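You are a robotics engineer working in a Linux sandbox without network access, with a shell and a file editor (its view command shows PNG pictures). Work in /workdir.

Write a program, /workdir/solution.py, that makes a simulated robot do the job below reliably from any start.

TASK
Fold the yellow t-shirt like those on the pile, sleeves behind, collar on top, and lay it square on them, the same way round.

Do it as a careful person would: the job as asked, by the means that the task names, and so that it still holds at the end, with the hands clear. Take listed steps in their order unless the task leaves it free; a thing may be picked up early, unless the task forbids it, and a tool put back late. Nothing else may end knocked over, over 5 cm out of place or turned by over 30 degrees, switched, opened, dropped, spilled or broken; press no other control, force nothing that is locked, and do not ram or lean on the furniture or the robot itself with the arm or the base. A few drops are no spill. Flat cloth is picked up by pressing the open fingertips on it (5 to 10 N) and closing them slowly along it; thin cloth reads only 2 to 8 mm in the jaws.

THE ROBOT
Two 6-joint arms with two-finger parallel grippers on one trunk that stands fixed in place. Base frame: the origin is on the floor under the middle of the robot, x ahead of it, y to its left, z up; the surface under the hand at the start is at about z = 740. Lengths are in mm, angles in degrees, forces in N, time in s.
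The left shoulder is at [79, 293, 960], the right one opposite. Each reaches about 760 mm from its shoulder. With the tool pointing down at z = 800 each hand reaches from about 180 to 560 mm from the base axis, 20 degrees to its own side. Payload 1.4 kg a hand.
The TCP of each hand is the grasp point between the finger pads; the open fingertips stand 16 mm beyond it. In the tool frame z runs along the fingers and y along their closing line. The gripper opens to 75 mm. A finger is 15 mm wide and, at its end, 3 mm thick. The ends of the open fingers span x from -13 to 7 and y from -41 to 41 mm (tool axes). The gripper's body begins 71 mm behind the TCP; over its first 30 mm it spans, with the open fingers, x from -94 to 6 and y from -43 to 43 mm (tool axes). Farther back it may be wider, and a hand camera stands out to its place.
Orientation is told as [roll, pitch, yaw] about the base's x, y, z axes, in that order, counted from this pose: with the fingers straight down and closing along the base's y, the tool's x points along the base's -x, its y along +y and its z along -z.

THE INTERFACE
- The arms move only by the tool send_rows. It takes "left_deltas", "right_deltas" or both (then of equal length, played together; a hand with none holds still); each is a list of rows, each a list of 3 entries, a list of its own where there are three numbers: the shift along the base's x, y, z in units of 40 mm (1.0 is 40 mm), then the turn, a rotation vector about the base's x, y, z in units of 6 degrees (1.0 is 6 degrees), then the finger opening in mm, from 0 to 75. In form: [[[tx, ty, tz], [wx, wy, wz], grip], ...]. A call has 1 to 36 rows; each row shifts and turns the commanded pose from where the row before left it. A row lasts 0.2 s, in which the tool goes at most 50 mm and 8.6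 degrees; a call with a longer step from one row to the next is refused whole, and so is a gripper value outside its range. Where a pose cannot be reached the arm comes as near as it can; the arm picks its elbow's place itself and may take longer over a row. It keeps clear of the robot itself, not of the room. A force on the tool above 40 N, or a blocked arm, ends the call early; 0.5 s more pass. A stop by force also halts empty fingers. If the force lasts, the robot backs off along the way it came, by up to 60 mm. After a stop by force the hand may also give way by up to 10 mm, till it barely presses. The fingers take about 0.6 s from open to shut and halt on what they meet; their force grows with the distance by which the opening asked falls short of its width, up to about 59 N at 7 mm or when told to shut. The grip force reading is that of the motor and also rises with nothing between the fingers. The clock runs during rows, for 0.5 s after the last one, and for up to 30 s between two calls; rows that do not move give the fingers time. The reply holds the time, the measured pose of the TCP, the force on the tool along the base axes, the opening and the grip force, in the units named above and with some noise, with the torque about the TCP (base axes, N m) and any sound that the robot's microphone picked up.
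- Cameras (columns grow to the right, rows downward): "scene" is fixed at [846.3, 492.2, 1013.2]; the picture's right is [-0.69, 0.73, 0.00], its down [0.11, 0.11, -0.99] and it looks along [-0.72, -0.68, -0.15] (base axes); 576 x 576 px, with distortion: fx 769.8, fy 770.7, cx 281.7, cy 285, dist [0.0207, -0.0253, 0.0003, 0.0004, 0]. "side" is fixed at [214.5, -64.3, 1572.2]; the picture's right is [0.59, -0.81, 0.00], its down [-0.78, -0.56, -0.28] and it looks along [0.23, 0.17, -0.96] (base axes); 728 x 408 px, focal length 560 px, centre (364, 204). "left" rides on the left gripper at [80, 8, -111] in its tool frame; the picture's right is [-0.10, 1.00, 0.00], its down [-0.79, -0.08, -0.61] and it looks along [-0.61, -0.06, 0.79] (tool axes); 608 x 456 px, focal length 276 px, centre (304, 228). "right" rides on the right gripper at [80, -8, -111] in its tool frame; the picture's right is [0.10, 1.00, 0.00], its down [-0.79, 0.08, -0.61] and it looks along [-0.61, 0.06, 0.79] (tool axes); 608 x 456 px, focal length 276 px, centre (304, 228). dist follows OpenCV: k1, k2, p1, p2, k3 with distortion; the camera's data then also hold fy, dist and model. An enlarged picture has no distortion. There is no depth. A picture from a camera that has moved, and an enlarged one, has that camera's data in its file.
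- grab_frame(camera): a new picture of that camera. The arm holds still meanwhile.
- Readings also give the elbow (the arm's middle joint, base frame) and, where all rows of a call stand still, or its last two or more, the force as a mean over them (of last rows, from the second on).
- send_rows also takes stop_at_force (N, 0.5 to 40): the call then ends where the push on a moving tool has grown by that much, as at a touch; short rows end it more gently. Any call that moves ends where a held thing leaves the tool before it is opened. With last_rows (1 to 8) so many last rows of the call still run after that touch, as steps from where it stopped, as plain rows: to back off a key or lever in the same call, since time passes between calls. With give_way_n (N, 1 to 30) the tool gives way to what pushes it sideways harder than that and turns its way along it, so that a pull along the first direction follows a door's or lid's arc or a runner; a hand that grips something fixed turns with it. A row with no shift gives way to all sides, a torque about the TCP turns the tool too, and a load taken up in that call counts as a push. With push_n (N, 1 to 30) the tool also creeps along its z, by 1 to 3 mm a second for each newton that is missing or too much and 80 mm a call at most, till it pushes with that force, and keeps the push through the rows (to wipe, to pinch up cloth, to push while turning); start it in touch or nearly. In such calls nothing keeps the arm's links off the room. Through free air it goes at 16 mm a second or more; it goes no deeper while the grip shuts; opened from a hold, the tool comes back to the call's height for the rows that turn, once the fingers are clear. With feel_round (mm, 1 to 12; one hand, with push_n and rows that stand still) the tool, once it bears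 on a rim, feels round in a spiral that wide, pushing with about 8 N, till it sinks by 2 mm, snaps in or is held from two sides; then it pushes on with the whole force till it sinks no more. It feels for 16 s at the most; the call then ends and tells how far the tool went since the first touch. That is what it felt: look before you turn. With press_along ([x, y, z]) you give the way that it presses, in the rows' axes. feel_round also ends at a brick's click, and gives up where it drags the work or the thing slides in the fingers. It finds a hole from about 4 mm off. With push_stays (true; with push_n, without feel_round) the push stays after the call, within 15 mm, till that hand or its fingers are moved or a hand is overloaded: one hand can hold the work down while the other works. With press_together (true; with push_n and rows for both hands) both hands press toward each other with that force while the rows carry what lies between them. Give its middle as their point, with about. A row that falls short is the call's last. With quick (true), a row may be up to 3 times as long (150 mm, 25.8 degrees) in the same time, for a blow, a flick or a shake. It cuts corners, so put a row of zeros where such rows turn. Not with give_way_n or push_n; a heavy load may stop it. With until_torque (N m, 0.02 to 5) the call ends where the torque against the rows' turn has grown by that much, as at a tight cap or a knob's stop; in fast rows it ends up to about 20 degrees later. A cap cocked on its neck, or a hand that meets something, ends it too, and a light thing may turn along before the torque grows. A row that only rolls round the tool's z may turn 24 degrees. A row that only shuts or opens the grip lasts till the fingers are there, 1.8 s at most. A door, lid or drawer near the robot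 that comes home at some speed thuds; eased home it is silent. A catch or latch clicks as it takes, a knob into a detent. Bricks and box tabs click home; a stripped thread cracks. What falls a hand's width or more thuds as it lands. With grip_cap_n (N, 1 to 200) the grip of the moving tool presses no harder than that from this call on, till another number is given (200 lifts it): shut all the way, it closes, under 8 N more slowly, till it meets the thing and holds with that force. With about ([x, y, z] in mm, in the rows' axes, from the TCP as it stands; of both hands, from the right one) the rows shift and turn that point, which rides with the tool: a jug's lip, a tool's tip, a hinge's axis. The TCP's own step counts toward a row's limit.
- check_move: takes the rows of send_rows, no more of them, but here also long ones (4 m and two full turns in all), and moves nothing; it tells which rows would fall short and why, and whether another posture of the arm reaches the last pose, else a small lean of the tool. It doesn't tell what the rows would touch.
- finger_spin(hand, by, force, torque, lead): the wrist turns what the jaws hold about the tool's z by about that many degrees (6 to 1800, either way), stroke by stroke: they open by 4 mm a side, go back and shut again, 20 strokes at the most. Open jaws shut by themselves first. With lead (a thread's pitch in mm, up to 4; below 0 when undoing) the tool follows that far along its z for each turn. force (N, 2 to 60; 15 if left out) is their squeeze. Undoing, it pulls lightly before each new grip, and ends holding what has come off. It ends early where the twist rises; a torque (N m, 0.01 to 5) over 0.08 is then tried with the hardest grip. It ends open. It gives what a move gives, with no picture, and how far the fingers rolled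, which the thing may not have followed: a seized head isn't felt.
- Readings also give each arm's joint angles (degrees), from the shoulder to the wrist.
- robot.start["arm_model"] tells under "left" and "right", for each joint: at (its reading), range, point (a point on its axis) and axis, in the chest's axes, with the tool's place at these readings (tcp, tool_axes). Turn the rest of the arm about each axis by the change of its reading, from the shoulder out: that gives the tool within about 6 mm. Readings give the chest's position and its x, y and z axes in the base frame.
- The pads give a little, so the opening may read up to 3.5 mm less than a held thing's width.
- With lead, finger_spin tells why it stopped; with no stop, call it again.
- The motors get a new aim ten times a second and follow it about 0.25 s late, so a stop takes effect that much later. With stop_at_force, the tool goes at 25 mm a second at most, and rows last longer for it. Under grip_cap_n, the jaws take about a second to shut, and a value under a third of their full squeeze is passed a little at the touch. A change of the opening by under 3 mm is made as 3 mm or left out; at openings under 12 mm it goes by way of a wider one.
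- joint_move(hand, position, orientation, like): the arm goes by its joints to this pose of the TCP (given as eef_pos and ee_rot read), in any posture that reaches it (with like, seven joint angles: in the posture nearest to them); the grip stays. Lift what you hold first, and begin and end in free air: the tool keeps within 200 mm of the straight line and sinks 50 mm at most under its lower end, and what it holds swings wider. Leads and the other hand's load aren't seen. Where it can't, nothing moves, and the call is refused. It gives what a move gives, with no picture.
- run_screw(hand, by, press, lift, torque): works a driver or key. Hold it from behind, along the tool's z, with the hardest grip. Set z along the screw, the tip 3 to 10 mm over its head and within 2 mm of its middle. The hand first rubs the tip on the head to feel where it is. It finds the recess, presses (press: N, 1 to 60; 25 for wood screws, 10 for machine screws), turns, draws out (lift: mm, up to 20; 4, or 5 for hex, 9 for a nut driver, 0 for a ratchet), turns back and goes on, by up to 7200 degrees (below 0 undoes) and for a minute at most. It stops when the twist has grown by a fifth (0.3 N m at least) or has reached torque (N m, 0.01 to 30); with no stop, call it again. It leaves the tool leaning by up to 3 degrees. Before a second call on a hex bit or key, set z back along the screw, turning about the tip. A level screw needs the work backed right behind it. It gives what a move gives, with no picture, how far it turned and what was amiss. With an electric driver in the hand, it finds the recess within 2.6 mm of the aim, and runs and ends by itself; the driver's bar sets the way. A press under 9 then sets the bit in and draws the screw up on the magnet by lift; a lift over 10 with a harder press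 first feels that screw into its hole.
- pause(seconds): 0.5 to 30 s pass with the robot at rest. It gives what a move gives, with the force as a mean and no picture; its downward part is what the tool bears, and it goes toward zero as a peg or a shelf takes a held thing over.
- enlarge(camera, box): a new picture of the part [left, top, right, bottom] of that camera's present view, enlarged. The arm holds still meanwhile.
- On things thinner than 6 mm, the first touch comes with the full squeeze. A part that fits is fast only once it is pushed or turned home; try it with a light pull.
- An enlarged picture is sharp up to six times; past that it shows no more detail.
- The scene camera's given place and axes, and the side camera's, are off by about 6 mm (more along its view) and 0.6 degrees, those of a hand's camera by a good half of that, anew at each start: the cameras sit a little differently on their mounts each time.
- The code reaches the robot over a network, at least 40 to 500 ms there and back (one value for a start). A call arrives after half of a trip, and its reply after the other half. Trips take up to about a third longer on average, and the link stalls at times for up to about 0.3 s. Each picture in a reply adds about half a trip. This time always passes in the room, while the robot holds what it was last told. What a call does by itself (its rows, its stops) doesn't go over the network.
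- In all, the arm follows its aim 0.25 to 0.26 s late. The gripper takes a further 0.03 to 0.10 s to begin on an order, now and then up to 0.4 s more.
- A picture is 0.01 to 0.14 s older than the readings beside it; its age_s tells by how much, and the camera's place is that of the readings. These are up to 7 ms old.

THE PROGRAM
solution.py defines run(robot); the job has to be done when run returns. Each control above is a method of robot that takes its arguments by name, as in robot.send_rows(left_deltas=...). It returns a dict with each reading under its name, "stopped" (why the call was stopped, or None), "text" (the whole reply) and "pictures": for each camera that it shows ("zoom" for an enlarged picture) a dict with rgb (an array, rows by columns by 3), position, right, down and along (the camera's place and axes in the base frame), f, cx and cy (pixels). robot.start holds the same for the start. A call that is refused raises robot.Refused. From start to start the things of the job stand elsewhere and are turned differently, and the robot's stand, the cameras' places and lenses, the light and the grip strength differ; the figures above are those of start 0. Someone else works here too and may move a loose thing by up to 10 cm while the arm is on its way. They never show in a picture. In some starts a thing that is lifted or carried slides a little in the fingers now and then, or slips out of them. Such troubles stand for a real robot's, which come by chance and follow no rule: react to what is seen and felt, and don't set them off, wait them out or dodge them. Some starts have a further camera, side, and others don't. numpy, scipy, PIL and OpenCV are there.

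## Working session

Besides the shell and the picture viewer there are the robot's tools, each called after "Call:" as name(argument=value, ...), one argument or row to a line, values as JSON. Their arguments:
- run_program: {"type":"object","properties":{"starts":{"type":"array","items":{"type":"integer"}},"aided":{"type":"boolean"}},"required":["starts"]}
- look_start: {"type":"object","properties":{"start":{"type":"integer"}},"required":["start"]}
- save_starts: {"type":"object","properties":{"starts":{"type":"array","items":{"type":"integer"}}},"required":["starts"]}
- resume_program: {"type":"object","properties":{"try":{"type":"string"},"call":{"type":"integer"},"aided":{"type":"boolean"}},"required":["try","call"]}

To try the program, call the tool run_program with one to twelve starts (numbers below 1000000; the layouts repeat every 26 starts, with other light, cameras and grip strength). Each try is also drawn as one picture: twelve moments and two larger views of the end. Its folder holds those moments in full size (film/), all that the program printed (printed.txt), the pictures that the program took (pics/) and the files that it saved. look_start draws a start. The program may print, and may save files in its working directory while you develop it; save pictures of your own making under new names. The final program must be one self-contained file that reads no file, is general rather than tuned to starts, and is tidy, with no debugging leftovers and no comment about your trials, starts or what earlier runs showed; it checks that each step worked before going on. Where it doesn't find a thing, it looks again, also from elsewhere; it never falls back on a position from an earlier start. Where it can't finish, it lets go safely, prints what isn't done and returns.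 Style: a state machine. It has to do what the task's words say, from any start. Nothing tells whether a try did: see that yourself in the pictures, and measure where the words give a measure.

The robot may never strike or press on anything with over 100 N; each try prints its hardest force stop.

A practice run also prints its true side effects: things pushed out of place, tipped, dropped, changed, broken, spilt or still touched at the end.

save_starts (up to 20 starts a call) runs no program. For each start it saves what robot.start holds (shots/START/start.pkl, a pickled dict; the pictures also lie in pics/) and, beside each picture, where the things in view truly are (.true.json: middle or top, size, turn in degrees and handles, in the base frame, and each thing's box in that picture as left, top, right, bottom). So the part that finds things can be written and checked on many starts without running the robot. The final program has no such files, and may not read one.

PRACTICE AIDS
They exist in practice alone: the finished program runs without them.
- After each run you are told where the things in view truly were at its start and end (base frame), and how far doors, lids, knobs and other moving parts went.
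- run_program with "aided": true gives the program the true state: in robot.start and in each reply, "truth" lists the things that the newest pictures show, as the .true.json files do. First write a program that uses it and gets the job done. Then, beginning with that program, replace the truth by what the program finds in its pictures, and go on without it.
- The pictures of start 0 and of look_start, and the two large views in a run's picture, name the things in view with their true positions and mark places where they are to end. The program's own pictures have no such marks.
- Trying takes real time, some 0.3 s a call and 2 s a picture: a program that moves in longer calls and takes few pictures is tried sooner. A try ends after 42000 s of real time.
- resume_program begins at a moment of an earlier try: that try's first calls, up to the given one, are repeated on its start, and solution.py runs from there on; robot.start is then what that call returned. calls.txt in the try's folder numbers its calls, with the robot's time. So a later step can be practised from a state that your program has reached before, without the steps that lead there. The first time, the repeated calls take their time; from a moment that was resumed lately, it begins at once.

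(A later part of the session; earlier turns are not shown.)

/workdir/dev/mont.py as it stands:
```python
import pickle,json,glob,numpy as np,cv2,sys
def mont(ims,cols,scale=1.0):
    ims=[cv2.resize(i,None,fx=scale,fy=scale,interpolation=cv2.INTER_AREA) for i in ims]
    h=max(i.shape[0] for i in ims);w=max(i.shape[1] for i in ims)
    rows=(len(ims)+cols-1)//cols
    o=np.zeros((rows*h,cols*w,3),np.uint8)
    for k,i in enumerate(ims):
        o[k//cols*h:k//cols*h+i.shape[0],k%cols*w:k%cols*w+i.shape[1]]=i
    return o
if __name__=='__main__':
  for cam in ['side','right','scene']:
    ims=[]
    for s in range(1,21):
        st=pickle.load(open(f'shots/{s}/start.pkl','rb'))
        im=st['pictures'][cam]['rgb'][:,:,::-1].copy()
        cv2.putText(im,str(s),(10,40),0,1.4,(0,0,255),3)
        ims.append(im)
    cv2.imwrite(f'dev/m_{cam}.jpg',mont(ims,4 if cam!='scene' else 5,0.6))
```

```bash
cd /workdir; for f in dev/e7.py dev/e8.py dev/e9.py dev/e10.py dev/e11.py dev/dry.py dev/lib.py dev/t_pile2.py dev/relief.py dev/show.py; do echo "#### $f"; cat $f; done; sed -n 150,201p dev/e6.py; ls runs | tail -40; nproc
```

```text
#### dev/e7.py

@guarded
def run(robot):
    rig = resumed(robot, '015_start625', 'g_half'); c = np.array([417., 21, 740])
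    c, a, L, W = see(rig, 's0', c)
    pitch_flip(rig, c, a, L, W, {})
    c, a, L, W = see(rig, 's1', c, a)
    twirl(rig, rig.left, c, np.array([390., 0, 740]), -180 - a - 9, 4)
    c, a, L, W = see(rig, 's2', np.array([390., 0, 740]))
    drag_up(rig, c, a, W, Q625, dict(lean=45, under=20, high=865, drop=15))
    see_pile(rig, 's3', Q625)
#### dev/e8.py

@guarded
def run(robot):
    rig = resumed(robot, '015_start625', 'g_half'); c, a, L, W = np.array([417., 21, 740]), -6.8, 216, 198
    c = roll_flip(rig, c, a, W, dict(lean=45, under=20, H=175))
    c, a, L, W = see(rig, 's1', c, a)
    drag_up(rig, c, a, W, Q625, dict(lean=45, under=20, high=845, drop=5))
    see_pile(rig, 's2', Q625)
    twirl(rig, rig.right, Q625.point(110, 0), Q625.point(110, 20), 10, 4, 812)
    see_pile(rig, 's3', Q625)
#### dev/e9.py

@guarded
def run(robot):
    rig = resumed(robot, '015_start625', 'e_two'); f = Frame(276, 22.3, -2.24)
    c = collar_fold(rig, f, 196, dict(g=38, up=403, ang=105, end=35, spread=3, h=150, pw=1, zend=28, lend=25, yend=60, wipe=35))
    c, a, L, W = see(rig, 's1', c + (30, 0, 0))
    twirl(rig, rig.left, c, np.array([390., 0, 740]), -180 - a - 9, 3)
    c, a, L, W = see(rig, 's2', np.array([390., 0, 740]))
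    drag_up(rig, c, a, W, Q625, dict(lean=45, under=20, high=890, drop=15))
    see_pile(rig, 's3', Q625)
#### dev/e10.py

@guarded
def run(robot):
    rig = resumed(robot, '015_start625', 'e_two'); f = Frame(276, 22.3, -2.24); dry = type(robot).__name__ == 'Dry'
    c = f.point(225, 0); mid = np.array([440., 30, 740]); to = np.array([470., 15, 740]); L, R = rig.arms
    spin2(rig, c, mid, f.angle, 112, {L: (145, 45), R: (-145, -45)}); snap(rig, 'scene', 'a1')
    spin2(rig, mid, to, f.angle + 112, 70, {L: (145, -45), R: (-145, 45)}); snap(rig, 'scene', 'a2')
    f = Frame(250, 20, 0); V = overview(rig, 's0', f, 450, (380, 470))
    if not dry:
        t = shirt_truth(rig); neck = np.array(t['neck']); hem = np.array(t['own_corners'])[:2].mean(0); a = bearing(hem - neck)
        f = Frame(*(neck - 16 * heading(a))[:2], a); say(f.origin, f.angle)
    c = collar_over(rig, f, 450, dict(hg=36, v=70, hroll=0, edge=12, H=235, x0=250, over=-25, hz=24, rend=-10, fwipe=25))
    c, a, L, W = see(rig, 's1', c)
    drag_up(rig, c, a, W, Frame(*Q625.point(0, -15)[:2], -9), dict(lean=45, under=20, high=900, drop=15))
    see_pile(rig, 's3', Q625)
#### dev/e11.py

@guarded
def run(robot):
    if robot.start.get('clock', 0) < 140 and not os.environ.get('ALT'):
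        rig = resumed(robot, '015_start625', 'e_two'); f = Frame(276, 22.3, -2.24)
        c = collar_fold2(rig, f, (446, 11), dict(g=32, back=13, v=70, ang=135, end=12, spread=2, h=165, pw=1, zend=26, lend=27, yend=80, rend=15, wipe=25))
        c, a, L, W = see(rig, 's1', c + (20, 0, 0))
        twirl(rig, rig.left, c, np.array([390., 0, 740]), -172 - a - 9, 3)
        c, a, L, W = see(rig, 's2', np.array([390., 0, 740]))
    else:
        rig = resumed(robot, '015_start625', 'g_half'); c, a, L, W = np.array([421., 20, 740]), -5.6, 219, 204
        twirl(rig, rig.left, c, np.array([400., 10, 740]), -172 - a, 3)
        c, a, L, W = see(rig, 's1', np.array([400., 10, 740]))
        c = end_flip(rig, c, a, L, dict(v=66, g=45, roll=40, under=42, clear=0.5))
        c, a, L, W = see(rig, 's2', c)
    drag_up(rig, c, a, W, Frame(*Q625.point(0, -15)[:2], -9), dict(lean=45, under=20, high=900, drop=15))
    see_pile(rig, 's3', Q625)
#### dev/dry.py
"""kinematic dry run of solution.py with a rendered flat shirt"""
import sys,os,pickle,json,numpy as np,cv2,time
n=int(sys.argv[1]);d='/tmp/dry/000_start%d'%n;os.makedirs(d,exist_ok=True);os.chdir(d)
G={};exec(compile(open('/workdir/solution.py').read(),'/workdir/solution.py','exec'),G);globals().update({k:v for k,v in G.items() if k[0]!='_' and k not in('n','d')})
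class Dry:
    class Refused(Exception): pass
    def __init__(s,n):
        s.start=pickle.load(open('/workdir/shots/%d/start.pkl'%(n%26),'rb'));s.A={h:Arm(h,s.start) for h in('left','right')};s.t=0
        T=[];import glob
        for f in sorted(glob.glob('/workdir/shots/%d/pics/*.true.json'%(n%26))):
            j=json.load(open(f));T+=j if isinstance(j,list) else j.get('things',[])
        s.truth=s.start['truth']=T;s.cmd={h:list(a.chain(a.q)[:2]) for h,a in s.A.items()};s.mount={}
        for h,a in s.A.items():
            p=s.start['pictures'][h];tcp,tool=s.cmd[h];s.mount[h]=(tool.T@(np.array(p['position'])-tcp),tool.T@np.array([p['right'],p['down'],p['along']]).T,p)
    def reply(s):
        r=dict(clock=s.t,stopped=None,text='')
        for h,a in s.A.items():
            q=np.insert(a.q,2,0);tcp,tool=a.chain(a.q)[:2]
            r.update({h+'_joint angles':q,h+'_finger_gap':max(a.gap,3.5),h+'_ft_force':[0,0,0],h+'_eef_pos':tcp,h+'_ee_rot':Rotation.from_matrix(tool@TOOL_DOWN.T).as_euler('xyz',degrees=True),h+'_gripper_force':0})
        return r
    def send_rows(s,**k):
        for h,a in s.A.items():
            rows=k.get(h+'_deltas') or []
            assert len(rows)<=36
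            for t,w,g in rows:
                assert np.linalg.norm(t)*40<=50 and np.linalg.norm(w)*6<=8.6
                s.cmd[h]=[s.cmd[h][0]+40*np.array(t),from_rotvec(6*np.array(w))@s.cmd[h][1]];a.gap=g
                tip=s.cmd[h][0]+s.cmd[h][1]@TIP;tip[2]=max(tip[2],743)
                q=a.solve(Pose(tip,s.cmd[h][1],0),margin=0)
                if q is not None:a.q=q
        s.t+=.5+.2*max(len(v) for x,v in k.items() if 'deltas' in x)
        return s.reply()
    def check_move(s,**k): return dict(text='every row is in reach')
    def place(s,g):
        t=[t for t in s.truth if 'own_corners' in t][0];t['own_corners']=g.point(np.array([0,0,341,341]),np.array([-166,166,264,-264]));t['neck']=g.point(434,0)
    def pause(s,seconds): return s.reply()
    def grab_frame(s,camera):
        if camera not in s.A: raise s.Refused()
        a=s.A[camera];tcp,tool=a.chain(a.q)[:2];mp,ma,p=s.mount[camera];P=tcp+tool@mp;X=tool@ma
        r,c=np.indices((456,608));rays=np.stack([(c+.5-p['cx'])/p['f'],(r+.5-p['cy'])/p['f'],np.ones(r.shape)],-1)@X.T
        pts=P+rays*(743-P[2])/np.minimum(rays[...,2:],-1e-3)
        f=truth_frame([t for t in s.truth if 'own_corners' in t][0]);m=np.zeros((1200,1600),np.uint8)
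        cv2.fillPoly(m,[np.round(f.point(*outline(PATTERN).T)[:,1::-1]+(800,0)).astype(np.int32)],255)
        y=cv2.remap(m,(pts[...,1]+800).astype(np.float32),pts[...,0].astype(np.float32),1)[...,None]/255
        rgb=(y*(200,170,60)+(1-y)*(120,120,120)).astype(np.uint8)
        return dict(pictures={camera:dict(p,rgb=rgb,position=P,right=X[:,0],down=X[:,1],along=X[:,2])},truth=s.truth)
t=time.time();R=Dry(n);G['run'](R);print('dry',n,'sim %.0f s, real %.0f s'%(R.t,time.time()-t))
#### dev/lib.py
import glob,pickle,sys,os
src=''.join(open(f).read() for f in sorted(glob.glob('/workdir/src/[a-y]_*.py')))
exec(compile(src,'src','exec'))
class FakeRobot:
    def __init__(s,st): s.start=st
def truth_frame(t):
    c=np.array(t['own_corners']);h=(c[0]+c[1])/2
    return Frame(h[0],h[1],bearing(np.array(t['neck'])-h))
np.set_printoptions(linewidth=200,formatter={'float':lambda v:'%6.1f'%v})
def load_views(path, start=None):
    n=int(path.split('_start')[1].split('/')[0]); st=pickle.load(open('/workdir/shots/%d/start.pkl'%(n%26),'rb'))
    rig=Rig(FakeRobot(st)); V=[]
    for name,q,err,rgb,f,c,mp,ma,clear in pickle.load(open(path,'rb')):
        v=View.__new__(View); v.arm=getattr(rig,name); v.arm.errors=err; v.q=q; v.rgb=rgb; v.focal=f; v.centre=c; v.mount_place=mp; v.mount_axes=ma
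        v.clear=clear.astype(np.float32); v.yellow=yellowness(rgb); v.locate(); V.append(v)
    return rig,V
#### dev/t_pile2.py
import sys,re,ast,time; sys.path.insert(0,'dev')
from lib import *
prof=[]
for d in sorted(glob.glob('runs/015_*')):
    t=[ast.literal_eval(l[5:]) for l in open(d+'/out.txt') if l.startswith('PILE')][0]
    c=np.array(t['centre']); q=Frame(*c[:2],t['yaw']+90)
    rig,S=load_views(d+'/v_survey.pkl'); h=find_pile(S)
    rig,V=load_views(d+'/v_pile.pkl'); t0=time.time()
    p,z=measure_pile(V,h if h is not None else c); t1=time.time()-t0
    print(d[-3:], 'heap', None if h is None else q.local(h), 'mid', q.local(p.middle()), 'ang %.1f L %.0f W %.0f neck %.0f misfit %.1f z %.1f  %.1fs'%(p.frame.angle-q.angle,p.length,p.width,p.neck,p.misfit,z,t1), [round(Folded(V,c,q.angle+k,z-5).misfit,1) for k in (90,180,270)])
    v,_,e=p.patch.ends(p.neck-90,p.neck+90).T; prof.append(np.interp(np.arange(-88,89,8),v-p.neck,e-p.length))
    if os.path.exists(d+'/v_e_two.pkl'):
        rig,V=load_views(d+'/v_e_two.pkl'); s=Folded(V,np.array([500,15,0]),0,CLOTH,300); print('     strip',s.frame.origin,'%.1f L %.0f W %.0f neck %.0f misfit %.1f'%(s.frame.angle,s.length,s.width,s.neck,s.misfit))
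        if '625' in d: v,_,e=s.patch.ends(s.neck-90,s.neck+90).T; print(np.interp(np.arange(-88,89,8),v-s.neck,e-s.length).round())
print(np.arange(-88,89,8)); print(np.mean(prof,0).round())
#### dev/relief.py


class Relief:
    """Heights over a part of a frame, from where the weave agrees between pictures of one hand."""
    CELL = 2.5

    def __init__(self, views, frame, span, heights):
        self.frame = frame
        self.us, self.vs = (np.arange(low, high + 1, self.CELL) for low, high in span)
        flat = frame.point(*np.meshgrid(self.us, self.vs, indexing="ij"), 0)
        greys = {view: np.log(cv2.GaussianBlur(view.rgb[..., :2].sum(2, np.float32), (0, 0), 0.7) + 20)
                 for view in views}
        scores = np.array([self.agreement(greys, flat + z * UP) for z in heights])
        best = self.smoothed(-scores).argmin(0)
        self.height = cv2.medianBlur(np.float32(heights[best]), 5)
        self.score = np.take_along_axis(scores, best[None], 0)[0]
        self.points = flat + self.height[..., None] * UP
        cloth, bare = np.zeros((2,) + best.shape)
        for view in views:
            pixels = view.project(self.points)
            clear, yellow = sample(view.clear, pixels) > 0.99, sample(view.yellow, pixels) > 0.3
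            cloth, bare = cloth + (clear & yellow), bare + (clear & ~yellow)
        self.cloth = cloth > 2 * bare

    @staticmethod
    def agreement(greys, points):
        def blur(image, sigma=2.2):
            return cv2.GaussianBlur(image, (0, 0), sigma)
        sums = {}
        for view, grey in greys.items():
            pixels = view.project(points)
            clear = np.float32(sample(view.clear, pixels) > 0.99)
            weave = sample(grey, pixels)
            weave -= blur(weave, 1.8)
            weave *= clear / (np.sqrt(blur(weave * weave, 1.8)) + 0.004)
            sums[view.arm] = sums.get(view.arm, 0) + np.array([weave, weave ** 2, clear])
        together = sum(total ** 2 - squares for total, squares, _ in sums.values())
        pairs = sum(count ** 2 - count for _, _, count in sums.values())
        return blur(together) / np.maximum(blur(pairs), 1)

    @staticmethod
    def smoothed(costs, step=0.06, jump=0.9):
        """Costs summed along rows and columns, with a price on changes of height."""
        total = np.zeros_like(costs)
        for axis in (1, 2):
            for way in (1, -1):
                before = np.zeros_like(np.moveaxis(costs, axis, 0)[0])
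                for cost, summed in zip(np.moveaxis(costs, axis, 0)[::way], np.moveaxis(total, axis, 0)[::way]):
                    before = np.minimum(before - before.min(0), jump)
                    for shift in (1, 2):
                        before[shift:] = np.minimum(before[shift:], before[:-shift] + step * shift)
                        before[:-shift] = np.minimum(before[:-shift], before[shift:] + step * shift)
                    before = before + cost
                    summed += before
        return total
#### dev/show.py
import sys,glob,cv2,os
sys.path.insert(0,'/workdir/dev')
from mont import mont
out,cols,scale=sys.argv[1],int(sys.argv[2]),float(sys.argv[3])
ims=[];os.path.exists(out) and os.remove(out)
for f in [f for f in sys.argv[4:] if os.path.exists(f)]:
    im=cv2.imread(f)
    cv2.putText(im,os.path.basename(f)[:-4],(6,24),0,0.8,(0,0,255),2)
    ims.append(im)
cv2.imwrite(out,mont(ims,cols,scale),[cv2.IMWRITE_JPEG_QUALITY,88])
        path = []
        for t in ease(16):
            tip = far + t * (end - far); tip[2] = end[2] + (far[2] - end[2]) * (1 - t) ** P['pow']
            path.append(pose_at(tip, h, need + t * (llean - need), -90))
        if rig.allows({R: path + [path[-1].but(-45 * path[-1].axes[:, 2] + 14 * UP)]}): break
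    say('lay lean', llean)
    rig.follow({R: path}); snap(rig, 'right', 'h4'); say('GAPS', R.gap)
    c = closing_line(R.goal, q.u + UP); back = -q.u * .8 + .25 * UP
    rig.follow({R: [R.goal.but(c * k / 2, grip=k) for k in (14, 22, 30)] + [R.goal.but(c * 15 + back * k, grip=30) for k in (8, 18, 30, 42)]})
    rig.go({R: R.goal.but(60 * UP)})

def variant():
    k = START // 26 % 12
    P = dict(F=(104, 108), h0=8, l0=0, N=6, slack=22, lead=0.15, h=0.8, hem=((4, 171), -60, 34, -10), sl=((301, 239), -58, 32, -30), roll=45, tilt=2.5, zend=8, hwipe=0, swipe=35,
             hg=34, hin=35, hroll=0, H=235, over=-25, hz=24, fwipe=30, sg=50, slean=45, under=20, beyond=25, zfar=975, endu=15, pow=1.0, llean=50, pat=0)
    P.update([{}, dict(pat=8, l0=10, h0=4), dict(hwipe=25, under=32, l0=10, h0=4), dict(hroll=35, l0=16), dict(hin=25, zfar=1000, beyond=5, fwipe=0), dict(hroll=35, hg=40, pat=14),
              dict(hin=45, hwipe=25, l0=10, h0=0, under=32), dict(roll=60, hroll=25, under=32, pow=1.5, l0=16, h0=4)][k % 8])
    return P

def run(robot):
    rig = Rig(Spy(robot)); P = variant(); say(P); dry = type(robot).__name__ == 'Dry'
    try:
        f, shape, V = survey(rig); keep('survey', V)
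        q = None; pile = [t for r in [rig.robot.start] + [x[2] for x in rig.robot.log] for t in r.get('truth') or [] if 'folded' in t['name']][::-1]; pile = max(pile, key=lambda t: t['centre'][2])
        h = pile['yaw'] + 90; c = np.array(pile['centre']); q = Frame(*(c - 114.5 * heading(h))[:2], h); say('PILE', pile)
        qbox = [q.point(np.array([0, 0, 229, 229]), np.array([-94, 94, 94, -94]))]
        V = pile_views(rig, c, 802, h); keep('pile', V); picture('pile', V, q, ((-40, 270), (-135, 135)), 770, qbox)
        g = Frame(280, 12, 0) if c[1] < -350 else Frame(286, 8, 7)
        slide(rig, f, g, 4)
        if dry: robot.place(g)
        V = look(rig, *strip_stations(rig, 12)); keep('a', V)
        f, _, sh = fit_shirt(V, g, shape, False); t = truth_frame(shirt_truth(rig))
        say('after slide', sh, f.origin, f.angle, 'truth', t.origin, t.angle)
        side_fold(rig, f, shape, -1, P['F'], P, 'b')
        V = overview(rig, 'c_one', f)
        f2, _, sh = fit_shirt(V, f, shape, False); say('after first', sh, f.local(f2.origin), f2.angle - f.angle); f = f2
        say('fold v', Patch(V, f, (200, 0)).sides(10, 420)[::25, 1])
        side_fold(rig, f, shape, 1, P['F'], P, 'd')
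        V = overview(rig, 'e_two', f)
        if P['pat']:
            pat(rig, rig.right, [f.point(u, v, 750) for u, v in ((20, -35), (20, -88), (80, -88), (140, -88), (200, -88), (260, -88), (320, -88), (380, -88), (330, -20), (300, -20), (270, -20), (270, 10), (300, 10), (330, 10))], P['pat'])
            V = overview(rig, 'e_pat', f)
        pa = Patch(V, f, (200, 0)); say('sides', pa.sides(10, 420)[::25, 1:].T.tolist())
        f, L, W = pa.squared(); say('strip', f.origin, f.angle, L, W)
        if dry: W = 190; f = g
        p = half_fold(rig, f, W, P)
        V = overview(rig, 'g_half', p, 229, (380, 450))
        if not dry: p, L, W = Patch(V, p, (110, 0)).squared(); say('package', p.origin, p.angle, L, W)
        transfer(rig, p, q, P)
        V = pile_views(rig, c, 825, h); keep('i', V); picture('i_laid', V, q, ((-40, 270), (-135, 135)), 802, qbox); tell(rig, 'laid')
    except Exception as e:
        import traceback; say(traceback.format_exc()); print('TROUBLE', str(e)[:150])
010_start63
010_start90
011_start1
011_start106
011_start142
011_start34
011_start63
011_start90
012_start2
013_start108
013_start143
013_start176
013_start192
013_start39
013_start4
013_start72
013_start88
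014_start625
014_start654
014_start681
014_start711
014_start738
014_start764
014_start793
014_start821
015_start625
015_start654
015_start681
015_start711
015_start738
015_start764
015_start793
015_start821
016_start625
017_start625
018_start625
019_start625
020_start625
021_start625
022_start625
2
```

```bash
cd /workdir; ls runs/021_start625 runs/022_start625 runs/015_start625; grep -v '^  #' runs/021_start625/out.txt | head -50;  grep -v '^  #' runs/022_start625/out.txt | head -50; cat runs/015_start625/out.txt | cut -c1-190 | head -130
```

```text
runs/015_start625:
c_one.jpg
calls.txt
e_two.jpg
f2.jpg
f3.jpg
film
film.png
g_half.jpg
h0.jpg
h1.jpg
h2s.jpg
h3.jpg
out.txt
pics
pile.jpg
printed.txt
solution.py
v_a.pkl
v_c_one.pkl
v_e_two.pkl
v_f2.pkl
v_g_half.pkl
v_pile.pkl
v_survey.pkl

runs/021_start625:
c0.jpg
c1.jpg
c2.jpg
c3.jpg
calls.txt
film
film.png
k0.jpg
k1.jpg
k1r.jpg
k2.jpg
k2r.jpg
k3r.jpg
out.txt
pics
printed.txt
s1.jpg
s1_raw.jpg
s2.jpg
s2_raw.jpg
s3.jpg
s3_raw.jpg
solution.py
v_s1.pkl
v_s2.pkl
v_s3.pkl

runs/022_start625:
calls.txt
film
film.png
out.txt
pics
printed.txt
s1.jpg
s1_raw.jpg
solution.py
v_s1.pkl
leans dict_values([np.float64(56.00000000000001), np.float64(53.99999999999999)]) dict_values([-47.24000000000001, 42.75999999999999])
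PINCH collar 3.0 2.0
allowed True
GAPS 2.8 1.8
RELIEF s1 [12.0 30.0 42.0 62.0]
TRUTH s1 [[290.0, -61.0, 753.0], [301.0, 65.0, 748.0], [338.0, -12.0, 749.0], [367.0, 15.0, 745.0]] [218.0, 11.0, 742.0] 785.0 0.32
SEE s1 [330.9 15.2 740.0] 0.0 244 214 fill 0.9
touch z 739.4233344224122
RELIEF s2 [20.0 30.0 36.0 40.0]
TRUTH s2 [[416.0, 88.0, 753.0], [434.0, -39.0, 749.0], [381.0, 30.0, 745.0], [361.0, -2.0, 745.0]] [500.0, 32.0, 742.0] 785.0 0.32
SEE s2 [387.6 3.5 740.0] 17.3 239 219 fill 0.89
scoop right 45 0
touch dz [np.float64(-5.6)]
raised dz [np.float64(-4.1)]
slid dz [np.float64(-6.7)]
PINCH scoop [7.5]
grip at 69.81139182547541
RELIEF s3 [24.0 32.0 40.0 42.0]
TRUTH s3 [[378.0, -284.0, 801.0], [326.0, -420.0, 820.0], [322.0, -336.0, 809.0], [283.0, -337.0, 809.0]] [409.0, -393.0, 804.0] 839.0 0.31
touch z 737.189277262171
RELIEF s1 [24.0 30.0 36.0 40.0]
TRUTH s1 [[280.0, 45.0, 742.0], [327.0, -84.0, 749.0], [391.0, 63.0, 751.0], [401.0, -30.0, 745.0]] [315.0, -32.0, 742.0] 783.0 0.3
SEE s1 [403.9 12.7 740.0] 19.4 217 207 fill 0.94
flip roll 30
touch dz [np.float64(-2.2), np.float64(-0.9)]
raised dz [np.float64(-2.1), np.float64(-0.9)]
Traceback (most recent call last):
  File "solution.py", line 1069, in run
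    try: f(robot)
         ~^^^^^^^
  File "solution.py", line 1185, in run
    c = end_flip(rig, c, a, L, dict(v=66, g=45, roll=40, under=42, clear=0.5))
  File "solution.py", line 1166, in end_flip
    rig.travel({a: p.but(55 * UP) for a, p in poses.items()}); scoop(rig, poses, f.u, P['under'], P['clear']); snap(rig, 'right', 'c0')
                                                               ~~~~~^^^^^^^^^^^^^^^^^^^^^^^^^^^^^^^^^^^^^^^^^
  File "solution.py", line 1006, in scoop
    rig.go({a: a.goal.but(d * (12 + under)) for a in poses}, speed=6)
    ~~~~~~^^^^^^^^^^^^^^^^^^^^^^^^^^^^^^^^^^^^^^^^^^^^^^^^^^^^^^^^^^^
  File "solution.py", line 316, in go
    self.follow(self.route(*stations, speed=speed, spin=spin))
    ~~~~~~~~~~~^^^^^^^^^^^^^^^^^^^^^^^^^^^^^^^^^^^^^^^^^^^^^^^
  File "solution.py", line 273, in follow
    raise Trouble(str(reply["stopped"] or short[0]))
<run_path>.Trouble: stopped in row 7 (right hand): the force on the tool passed its limit at 42 N (the readings are from after the stop); the commanded pose is now the measured one

{'F': (104, 108), 'h0': 8, 'l0': 0, 'N': 6, 'slack': 22, 'lead': 0.15, 'h': 0.8, 'hem': ((4, 171), -60, 34, -10), 'sl': ((301, 239), -58, 32, -30), 'roll': 45, 'tilt': 2.5, 'zend': 8, 'hwipe
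  #2 send_ t=1.4 l [327.2 166.6 990.4] [0.4 0.0 -0.1] g0.0 F[-4.1 0.4 -1.7] r [326.9 -164.8 989.0] [-0.3 0.2 -0.9] g0.0 F[2.2 1.6 1.6]  
  #6 send_ t=5.5 l [401.2 212.3 970.0] [0.3 0.0 -74.3] g0.0 F[-4.4 1.2 -1.6] r [401.0 -212.7 969.9] [-0.3 -0.1 74.5] g0.0 F[-4.0 -0.8 -1.5]  
  #10 send_ t=8.7 l [495.7 174.1 930.7] [0.5 -10.2 -30.4] g0.0 F[-6.2 1.2 -2.3] r [497.9 -173.1 931.4] [-0.3 -10.6 30.7] g0.0 F[-6.1 -1.8 -1.7]  
  #14 send_ t=12.2 l [325.7 149.8 898.3] [0.2 0.5 28.8] g0.0 F[2.7 -1.0 0.3] r [325.7 -148.4 899.5] [-0.1 0.3 -28.6] g0.0 F[3.6 1.2 0.2]  
  #18 send_ t=14.7 l [266.4 148.8 879.6] [-0.1 0.2 1.2] g0.0 F[3.5 -1.2 0.6] r [265.9 -149.6 879.2] [0.0 0.2 -1.2] g0.0 F[2.9 1.8 -0.1]  
survey 0.9151683165609276 1.0 [1.0 -0.8 0.0] -0.6777893481899557 [0.2 1.1 1.6 -3.6 -1.4 -2.3 0.0 -0.6 0.1 -3.9 -0.9 -3.7 -0.8 2.9 3.4] [-0.3 1.3 0.1 0.1 0.4 3.1 -0.5 -0.3 -0.1 -3.6 3.0 -3.3 
PILE {'name': 'folded yellow t-shirt', 'centre': [297.0, -369.0, 792.0], 'size': [189.0, 229.0, 21.0], 'yaw': -99.0, 'tilt': 0, 'foot_top_z': [782.0, 802.0]}
  #22 send_ t=20.4 l [329.6 249.5 969.7] [1.4 1.1 2.6] g0.0 F[-3.4 0.4 -2.2] r [261.6 -321.1 1004.5] [1.6 -0.7 -92.2] g0.0 F[0.2 0.3 -2.6]  
  #26 send_ t=22.4 r [334.6 -342.2 1002.5] [2.1 -0.4 -93.0] g0.0 F[-2.7 0.1 -1.8]  
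  #29 send_ t=28.8 r [315.8 -402.6 1004.9] [-0.7 -0.4 66.5] g0.0 F[-1.8 0.7 -0.8]  
  #32 send_ t=30.4 r [247.5 -383.3 1006.5] [-1.5 -0.7 67.5] g0.0 F[-0.1 -1.4 0.9]  
RELIEF pile [34.0 36.0 38.0 38.0]
[(0.35, 'shL', 'shR'), (0.43, 'hemL', 'shR'), (0.57, 'hemR', 'shR'), (0.89, 'shL', 'hemR'), (1.52, 'shL', 'hemL'), (2.21, 'hemL', 'hemR')]
slide with shL shR 80 30
  #36 send_ t=36.0 l [562.1 198.8 831.5] [0.8 -13.2 -11.7] g0.0 F[-6.8 2.0 0.2] r [579.5 -70.9 829.6] [-1.0 -25.4 21.6] g0.0 F[-6.0 -3.4 0.1]  
  #37 send_ t=37.1 l [561.1 198.2 791.6] [0.9 -12.0 -12.0] g0.0 F[0.5 0.0 -0.5] r [577.0 -71.7 784.4] [-0.7 -24.3 20.3] g0.0 F[0.7 -0.4 0.8]  
  #38 send_ t=38.4 l [564.6 197.8 790.9] [0.9 -12.9 -12.0] g0.0 F[3.3 -0.6 0.5] r [582.6 -71.3 786.6] [-0.7 -25.6 20.2] g0.0 F[-3.2 -0.6 -0.9]  
  #39 send_ t=39.5 r [581.1 -72.5 786.7] [-0.7 -25.2 20.1] g0.0 F[1.6 0.0 -1.2]  
  #40 send_ t=40.8 l [554.4 199.1 758.2] [0.8 -10.5 -12.0] g0.0 F[0.4 -0.7 3.3] r [575.3 -72.4 760.5] [-0.8 -23.9 20.4] g0.0 F[0.2 0.3 10.9]  
  #41 send_ t=41.6 l [554.9 199.4 757.5] [0.8 -10.6 -11.9] g0.0 F[-5.2 1.8 5.4] r [577.4 -72.9 760.3] [-0.9 -24.2 20.3] g0.0 F[-6.6 -3.8 6.2]  
  #42 send_ t=44.1 l [629.9 157.8 756.6] [0.0 -29.4 -11.2] g0.0 F[4.0 0.5 6.8] r [627.6 -118.4 760.4] [-0.6 -31.3 20.5] g0.0 F[-6.5 -0.8 6.0]  
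  #43 send_ t=45.6 l [634.1 155.8 796.1] [-0.1 -31.1 -11.2] g0.0 F[0.3 -0.4 -1.7] r [637.0 -122.9 801.3] [-1.5 -32.9 20.7] g0.0 F[-0.4 -0.3 -1.6]  
  #45 send_ t=49.2 l [404.0 138.5 956.5] [-1.2 -15.8 -86.1] g0.0 F[3.2 -1.4 1.0] r [410.8 -100.9 954.4] [-1.8 -18.4 93.0] g0.0 F[3.9 1.3 0.5]  
  #49 send_ t=51.2 l [472.3 139.2 958.7] [-0.8 -15.9 -86.9] g0.0 F[-7.4 0.9 -2.7] r [481.5 -102.7 955.8] [-2.6 -18.5 93.8] g0.0 F[-3.8 -1.2 -2.6]  
after slide 0.9345794392523364 [281.7 31.5 0.0] -2.4322000796463086 truth [285.0 31.5 0.0] -1.6574015434138984
ang -60
  #53 send_ t=55.9 l [286.6 -120.9 829.2] [0.8 -4.2 -31.2] g0.0 F[-4.9 6.6 -0.7] r [399.9 -325.6 918.3] [0.4 -1.5 4.4] g0.0 F[3.7 0.0 0.4]  
hover left 0.26 [3.8 -4.7 0.0]
  #55 send_ t=57.4 l [288.8 -122.9 793.5] [3.8 -3.1 -30.3] g34.0 F[-4.7 7.0 -0.5]  
  #56 send_ t=58.5 l [290.5 -125.7 795.7] [3.7 -3.9 -30.1] g34.0 F[-1.3 3.6 0.2]  
  #57 send_ t=59.6 l [290.9 -126.1 794.8] [3.8 -3.9 -30.1] g34.0 F[-3.5 7.1 1.1]  
  #58 send_ t=60.9 l [287.8 -120.9 761.6] [4.8 -2.6 -30.1] g33.9 F[-0.3 0.3 4.9]  
  #59 send_ t=61.8 l [287.7 -121.0 761.2] [4.8 -2.5 -30.1] g33.9 F[-0.8 1.9 5.0]  
  #60 send_ t=64.1 l [293.8 -117.4 761.2] [3.3 -3.5 -30.3] g1.9 F[1.3 -6.5 6.9]  
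PINCH b hem 0 1.9
ang -58
  #61 send_ t=66.3 l [301.8 -109.4 761.5] [-19.1 -14.9 -26.4] g1.8 F[1.3 -1.8 0.0] r [578.0 -193.0 823.1] [1.1 -16.9 -29.5] g0.0 F[-6.0 -0.3 0.1]  
hover right 0.2 [-1.5 -1.6 0.0]
  #63 send_ t=67.8 r [573.9 -200.6 790.0] [2.3 -15.0 -32.2] g32.0 F[0.3 0.0 1.8]  
  #64 send_ t=68.9 r [576.9 -199.7 787.4] [3.1 -15.2 -31.9] g32.0 F[-3.8 -0.1 0.2]  
  #65 send_ t=70.0 r [572.7 -200.4 788.1] [2.5 -14.4 -31.3] g32.0 F[-0.3 0.0 -0.1]  
  #66 send_ t=71.3 r [567.4 -201.4 757.8] [1.7 -13.1 -31.3] g31.9 F[-0.9 -0.3 6.9]  
  #67 send_ t=72.2 r [567.5 -201.1 756.9] [1.7 -13.2 -31.3] g31.9 F[-1.1 -0.3 8.0]  
  #68 send_ t=74.5 r [577.0 -189.6 758.1] [1.5 -13.2 -31.3] g2.8 F[-7.3 -4.2 7.2]  
PINCH b sleeve 0 2.8
fold allowed True
  #70 send_ t=79.0 l [303.7 -48.0 755.7] [-42.4 8.2 7.3] g1.8 F[1.1 -0.7 2.7] r [593.0 -4.6 769.8] [-1.5 -33.6 30.5] g2.8 F[-0.1 0.8 1.7]  
GAPS 1.8 2.8
  #71 send_ t=81.9 l [303.9 -25.5 813.1] [-43.5 8.0 7.4] g23.6 F[1.8 -1.8 -1.3] r [557.7 29.6 811.6] [-1.3 -33.2 31.5] g23.8 F[5.4 3.2 0.3]  
  #73 send_ t=86.6 l [402.8 143.9 955.4] [-1.5 -16.7 -86.0] g0.0 F[-0.8 -1.1 -2.2] r [411.1 -91.0 953.9] [-1.9 -18.6 93.2] g0.0 F[3.9 2.1 1.4]  
  #77 send_ t=88.5 l [475.8 146.5 954.0] [-0.5 -16.5 -86.6] g0.0 F[-3.1 1.4 -1.9] r [485.9 -88.8 956.0] [-3.8 -19.1 94.0] g0.0 F[-3.2 -0.7 -2.4]  
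RELIEF c_one [8.0 14.0 22.0 48.0]
TRUTH c_one [[292.0, -66.0, 753.0], [279.0, 179.0, 742.0], [627.0, 267.0, 742.0], [625.0, 48.0, 752.0]] [708.0, 15.0, 742.0] 774.0 0.83
after first 0.5373831775700935 [-4.0 -18.2] 1.8495832642407155
fold v [-93.0 -95.0 -95.0 -97.0 -97.0 -97.0 -99.0 -101.0 -105.0]
ang -52
  #81 send_ t=93.5 l [390.1 329.0 923.0] [0.8 1.4 1.6] g0.0 F[4.5 0.0 0.8] r [284.8 175.2 823.9] [0.7 -15.5 42.0] g0.0 F[-2.3 -5.0 0.6]  
hover right 0.4 [-2.1 2.3 0.0]
  #83 send_ t=95.1 r [283.1 177.5 789.3] [-1.8 -14.9 41.6] g34.0 F[-3.4 -7.6 0.7]  
  #84 send_ t=96.2 r [284.2 177.8 791.7] [-2.1 -15.2 41.4] g34.0 F[-1.9 -1.6 0.0]  
  #85 send_ t=97.6 r [280.4 171.8 762.6] [-2.9 -13.2 41.5] g33.9 F[-0.2 0.5 10.2]  
  #86 send_ t=98.7 r [281.1 171.5 763.2] [-2.8 -13.6 41.4] g33.9 F[2.1 2.8 8.4]  
  #87 send_ t=101.0 r [289.1 165.7 763.7] [-2.0 -14.7 41.8] g2.9 F[1.0 5.3 7.3]  
PINCH d hem 0 2.9
ang -58
  #88 send_ t=103.2 l [579.1 231.4 825.4] [0.7 -15.6 32.3] g0.0 F[-6.6 1.2 -0.7] r [296.7 159.6 767.4] [19.4 -31.1 32.9] g2.8 F[1.4 2.2 0.7]  
hover left 0.21 [1.7 -1.6 0.0]
  #90 send_ t=104.7 l [576.0 235.1 790.3] [-0.2 -15.4 34.3] g32.0 F[3.8 -0.2 0.7]  
  #91 send_ t=105.8 l [588.1 233.0 794.9] [-2.2 -17.1 34.8] g32.0 F[-6.2 0.4 0.9]  
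  #92 send_ t=106.9 l [575.1 234.2 786.7] [-0.5 -15.0 34.3] g32.0 F[0.6 -0.6 0.7]  
  #93 send_ t=108.2 l [570.2 235.1 757.0] [0.3 -13.7 34.3] g31.9 F[0.2 0.5 6.7]  
  #94 send_ t=109.0 l [574.8 234.5 756.4] [-0.4 -14.4 34.4] g31.9 F[-2.5 -0.3 5.7]  
  #95 send_ t=111.3 l [585.1 223.9 756.8] [-0.3 -14.6 34.1] g3.2 F[-7.0 1.9 9.9]  
PINCH d sleeve 0 3.2
fold allowed True
  #97 send_ t=115.8 l [584.6 47.8 769.9] [0.6 -26.6 -26.9] g3.2 F[-2.1 0.2 2.4] r [300.8 94.9 765.7] [46.3 2.7 -4.7] g2.8 F[-1.0 -0.6 1.1]  
GAPS 2.8 3.2
  #98 send_ t=118.7 l [552.3 9.3 816.5] [-0.1 -27.3 -27.7] g24.1 F[3.8 -2.0 -0.3] r [299.8 69.8 819.9] [46.4 3.0 -5.1] g24.5 F[2.0 2.4 -0.6]  
  #100 send_ t=123.0 l [403.3 136.3 956.2] [-1.4 -15.5 -86.4] g0.0 F[3.8 -1.7 1.3] r [410.2 -98.2 955.1] [-1.7 -19.3 93.0] g0.0 F[-0.3 0.2 -2.2]  
  #104 send_ t=125.0 l [476.2 136.4 957.0] [-0.4 -15.9 -87.1] g0.0 F[-6.2 1.8 -3.3] r [485.7 -101.5 953.5] [-2.7 -18.6 93.9] g0.0 F[-5.9 -1.2 -1.3]  
RELIEF e_two [10.0 18.0 44.0 68.0]
TRUTH e_two [[288.0, -60.0, 753.0], [295.0, 62.0, 757.0], [597.0, -39.0, 757.0], [627.0, 50.0, 746.0]] [706.0, 17.0, 742.0] 774.0 0.57
sides [[-87.0, -91.0, -91.0, -93.0, -95.0, -95.0, -99.0, -101.0, -103.0], [101.0, 101.0, 103.0, 103.0, 103.0, 103.0, 99.0, 95.0, 91.0]]
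strip [276.0 22.3 0.0] -2.2359403502741255 430.0 196.0
half roll 0
  #109 send_ t=129.1 l [291.7 100.1 806.8] [0.8 -24.5 -90.1] g34.0 F[2.8 -1.8 -0.8] r [284.7 -44.4 808.8] [-4.6 -27.6 93.4] g34.0 F[1.7 2.1 -1.4]  
  #110 send_ t=129.9 l [286.9 102.6 777.2] [-0.3 -24.0 -89.5] g34.0 F[1.4 0.9 0.4] r [282.3 -47.5 778.9] [-3.5 -27.0 92.3] g34.0 F[0.3 -0.1 0.5]  
  #111 send_ t=131.0 l [289.2 97.5 778.5] [0.8 -25.0 -90.1] g34.0 F[0.3 0.8 -2.8] r [287.3 -41.4 782.5] [-5.2 -28.3 93.3] g34.0 F[0.2 0.0 -0.8]  
  #112 send_ t=132.1 l [297.5 93.0 783.2] [1.9 -25.7 -90.2] g34.0 F[0.0 0.1 -2.4]  
  #113 send_ t=133.4 l [281.4 105.1 757.3] [-1.3 -23.3 -88.9] g33.8 F[-2.7 2.3 16.6] r [282.8 -47.1 761.8] [-4.0 -27.2 92.9] g33.7 F[-3.0 -2.1 18.8]  
  #114 send_ t=134.3 l [284.7 101.8 757.3] [-1.0 -23.6 -88.8] g33.7 F[-3.6 3.8 15.3]  
  #115 send_ t=136.6 l [303.1 97.1 757.6] [-0.4 -24.5 -89.5] g3.5 F[-4.6 1.9 10.8] r [300.6 -43.4 762.7] [-3.7 -27.7 92.7] g3.3 F[-3.7 -1.3 12.4]  
PINCH half 3.5 3.3
  #116 send_ t=139.8 l [250.0 104.0 995.8] [-0.8 -26.0 -89.3] g3.5 F[-0.2 0.8 -2.0] r [248.5 -45.1 998.0] [-3.3 -29.4 93.0] g3.3 F[1.2 0.3 -2.0]  
  #117 send_ t=141.5 l [351.0 99.8 951.6] [-11.7 -23.6 -84.6] g3.5 F[-3.7 -0.1 -2.3] r [352.5 -50.8 949.7] [7.6 -28.0 87.2] g3.3 F[-2.6 -1.4 -1.8]  
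TRUTH lifted [[348.0, -64.0, 939.0], [346.0, 64.0, 955.0], [411.0, -29.0, 757.0], [442.0, 60.0, 746.0]] [522.0, 25.0, 742.0] 957.0 0.31
half allowed True
  #122 send_ t=145.7 l [496.8 103.9 789.8] [-2.2 -25.5 -89.0] g3.5 F[0.1 -0.7 0.2] r [496.9 -39.8 788.8] [-2.5 -28.2 92.2] g3.3 F[-0.4 -0.5 1.2]  
GAPS 3.5 3.3
  #124 send_ t=148.9 l [542.2 115.3 834.9] [-1.6 -25.2 -89.2] g24.4 F[-0.9 0.4 -0.8] r [540.6 -54.5 834.9] [-3.0 -27.7 92.3] g24.3 F[-0.7 -0.4 -1.7]  
  #126 send_ t=151.0 l [371.3 150.8 958.3] [-1.8 -16.5 -87.2] g0.0 F[2.0 -1.0 1.0] r [377.8 -81.2 954.7] [-1.4 -19.6 94.1] g0.0 F[2.6 1.3 0.5]  
  #130 send_ t=152.9 l [444.6 154.2 957.3] [-0.4 -16.2 -86.7] g0.0 F[-4.0 0.4 -2.6] r [455.1 -82.3 956.8] [-3.2 -19.2 93.4] g0.0 F[-3.0 -2.1 -1.8]  
RELIEF g_half [20.0 26.0 34.0 40.0]
TRUTH g_half [[520.0, -59.0, 742.0], [534.0, 77.0, 750.0], [412.0, -30.0, 751.0], [442.0, 60.0, 745.0]] [522.0, 25.0, 742.0] 787.0 0.3
package [310.2 33.9 0.0] -6.7804728260678155 216.0 198.0
scoop lean 35
  #138 send_ t=158.3 l [327.5 250.9 971.0] [1.1 1.5 1.5] g0.0 F[3.8 -1.2 0.8]  
  #140 send_ t=162.2 r [338.9 -244.6 963.9] [0.9 -1.9 4.4] g0.0 F[3.3 1.1 0.7]  
  #142 send_ t=166.1 r [306.5 40.7 825.2] [-33.9 -0.4 86.2] g49.7 F[-1.0 -3.3 0.7]  
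  #144 send_ t=169.1 l [321.3 264.4 924.7] [0.1 1.7 -56.5] g0.0 F[2.8 -0.6 0.8]  
  #145 send_ t=169.9 r [306.3 37.4 796.9] [-34.3 0.7 86.4] g49.7 F[0.5 -0.1 0.3]  
  #146 send_ t=171.0 r [309.8 42.5 796.8] [-34.9 -0.3 86.5] g49.7 F[-1.0 -1.7 0.6]  
  #147 send_ t=172.1 r [309.3 38.6 798.9] [-34.5 0.8 86.3] g49.7 F[-1.2 -3.3 0.2]  
  #148 send_ t=173.4 r [305.2 35.7 772.7] [-34.2 1.5 86.3] g49.5 F[-0.4 1.0 6.3]  
  #149 send_ t=174.3 r [307.3 34.6 772.4] [-34.2 1.6 86.0] g49.6 F[-3.2 -5.4 5.6]  
  #150 send_ t=176.2 r [326.7 40.6 771.8] [-32.5 0.8 87.6] g49.8 F[-7.3 -3.6 9.0]  
  #152 send_ t=178.8 r [325.4 42.4 760.8] [-35.9 -0.4 86.1] g6.8 F[-0.2 0.5 5.6]  
PINCH scoop 6.8
  #154 send_ t=182.4 r [392.8 -12.8 1008.1] [-17.9 -2.2 86.3] g4.1 F[-2.2 -1.4 -3.3]  
need lean 10 15
  #156 send_ t=190.7 r [425.3 -364.6 1053.0] [16.0 -3.5 -88.5] g4.0 F[-4.0 1.1 -3.1]  
  #157 send_ t=191.8 r [429.4 -381.8 1053.5] [16.4 -1.7 -94.8] g3.9 F[-2.3 1.6 -2.9]  
  #159 send_ t=193.6 r [429.4 -380.5 994.9] [11.1 -0.5 -95.3] g4.0 F[-0.1 -0.9 2.0]  
lay lean 15
  #164 send_ t=198.3 r [205.5 -351.9 833.3] [18.3 -2.5 -95.6] g4.0 F[1.5 -0.4 1.8]  ["row 16 (row 16: the arm would meet the robot's body; short by 4.0 mm and 0.0 degrees)"]
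Traceback (most recent call last):
  File "solution.py", line 1036, in run
    transfer(rig, p, q, P)
    ~~~~~~~~^^^^^^^^^^^^^^
```

```bash
cd /workdir; python3 dev/show.py dev/v.jpg 3 0.9 runs/021_start625/s1.jpg runs/021_start625/s2.jpg runs/021_start625/s3.jpg runs/021_start625/s1_raw.jpg runs/021_start625/s2_raw.jpg runs/021_start625/s3_raw.jpg; python3 dev/show.py dev/v2.jpg 4 0.7 runs/015_*/e_two.jpg
```

```text
(no output)
```

View /workdir/dev/v.jpg

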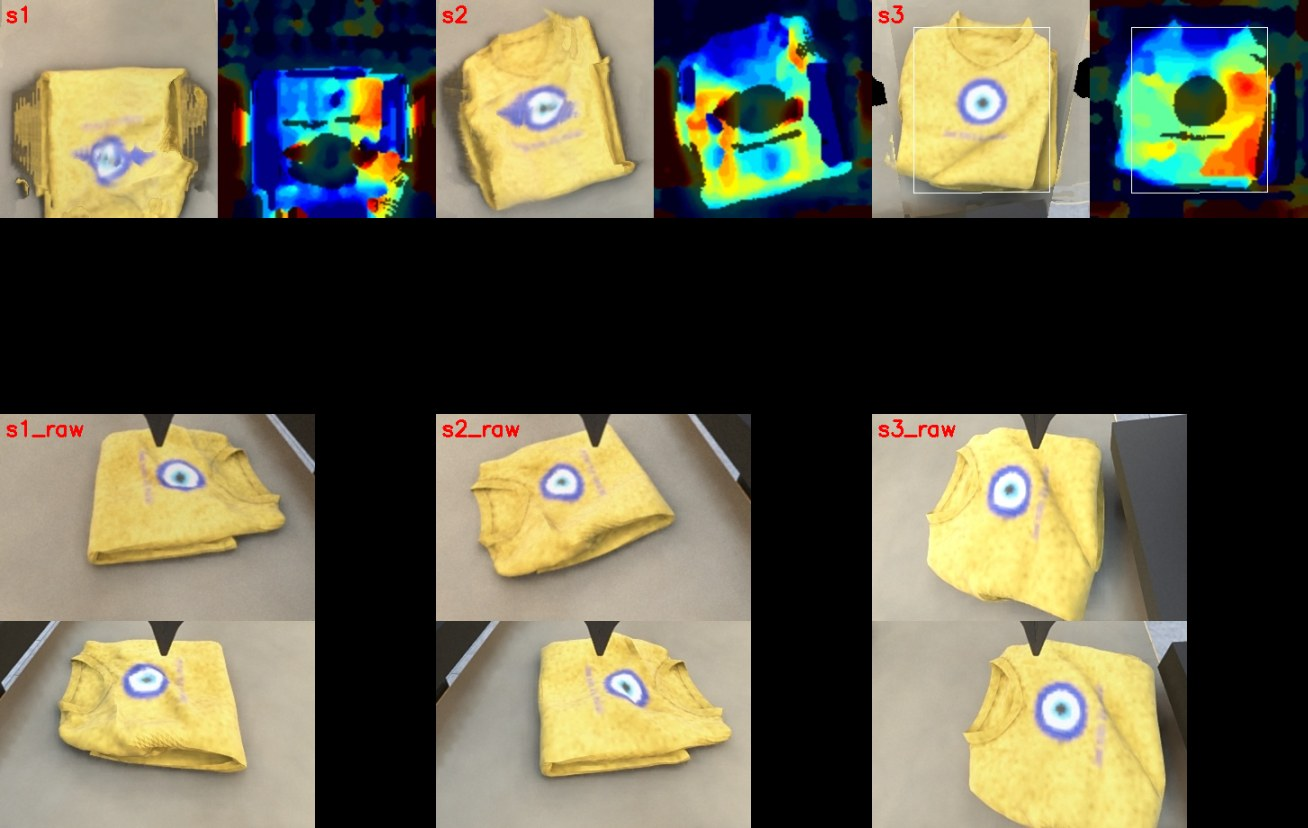

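View /workdir/dev/v2.jpg

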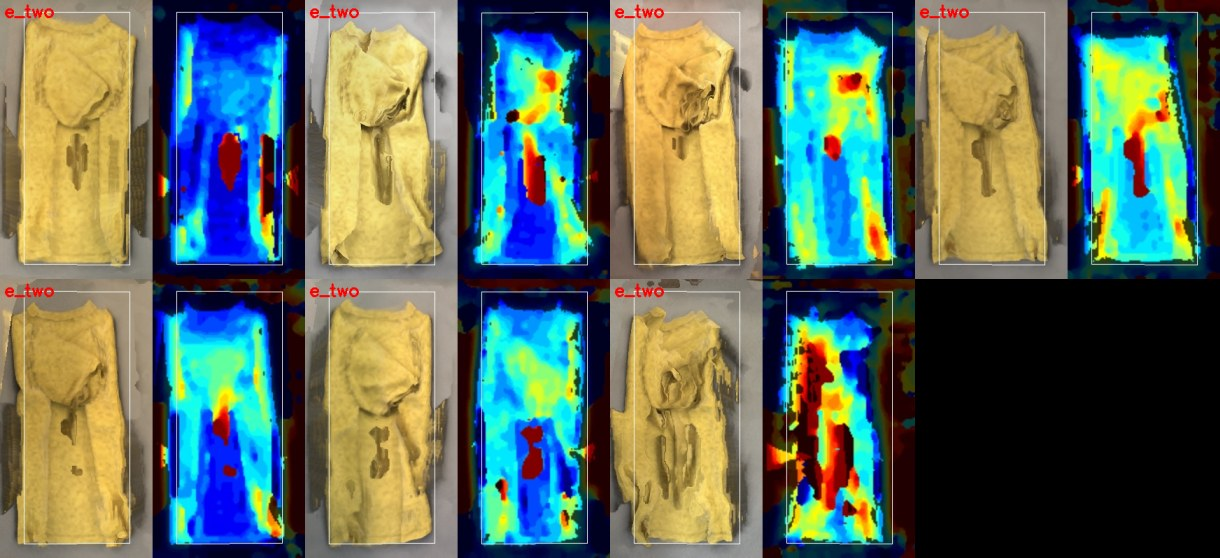

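View /workdir/runs/021_start625/film.png

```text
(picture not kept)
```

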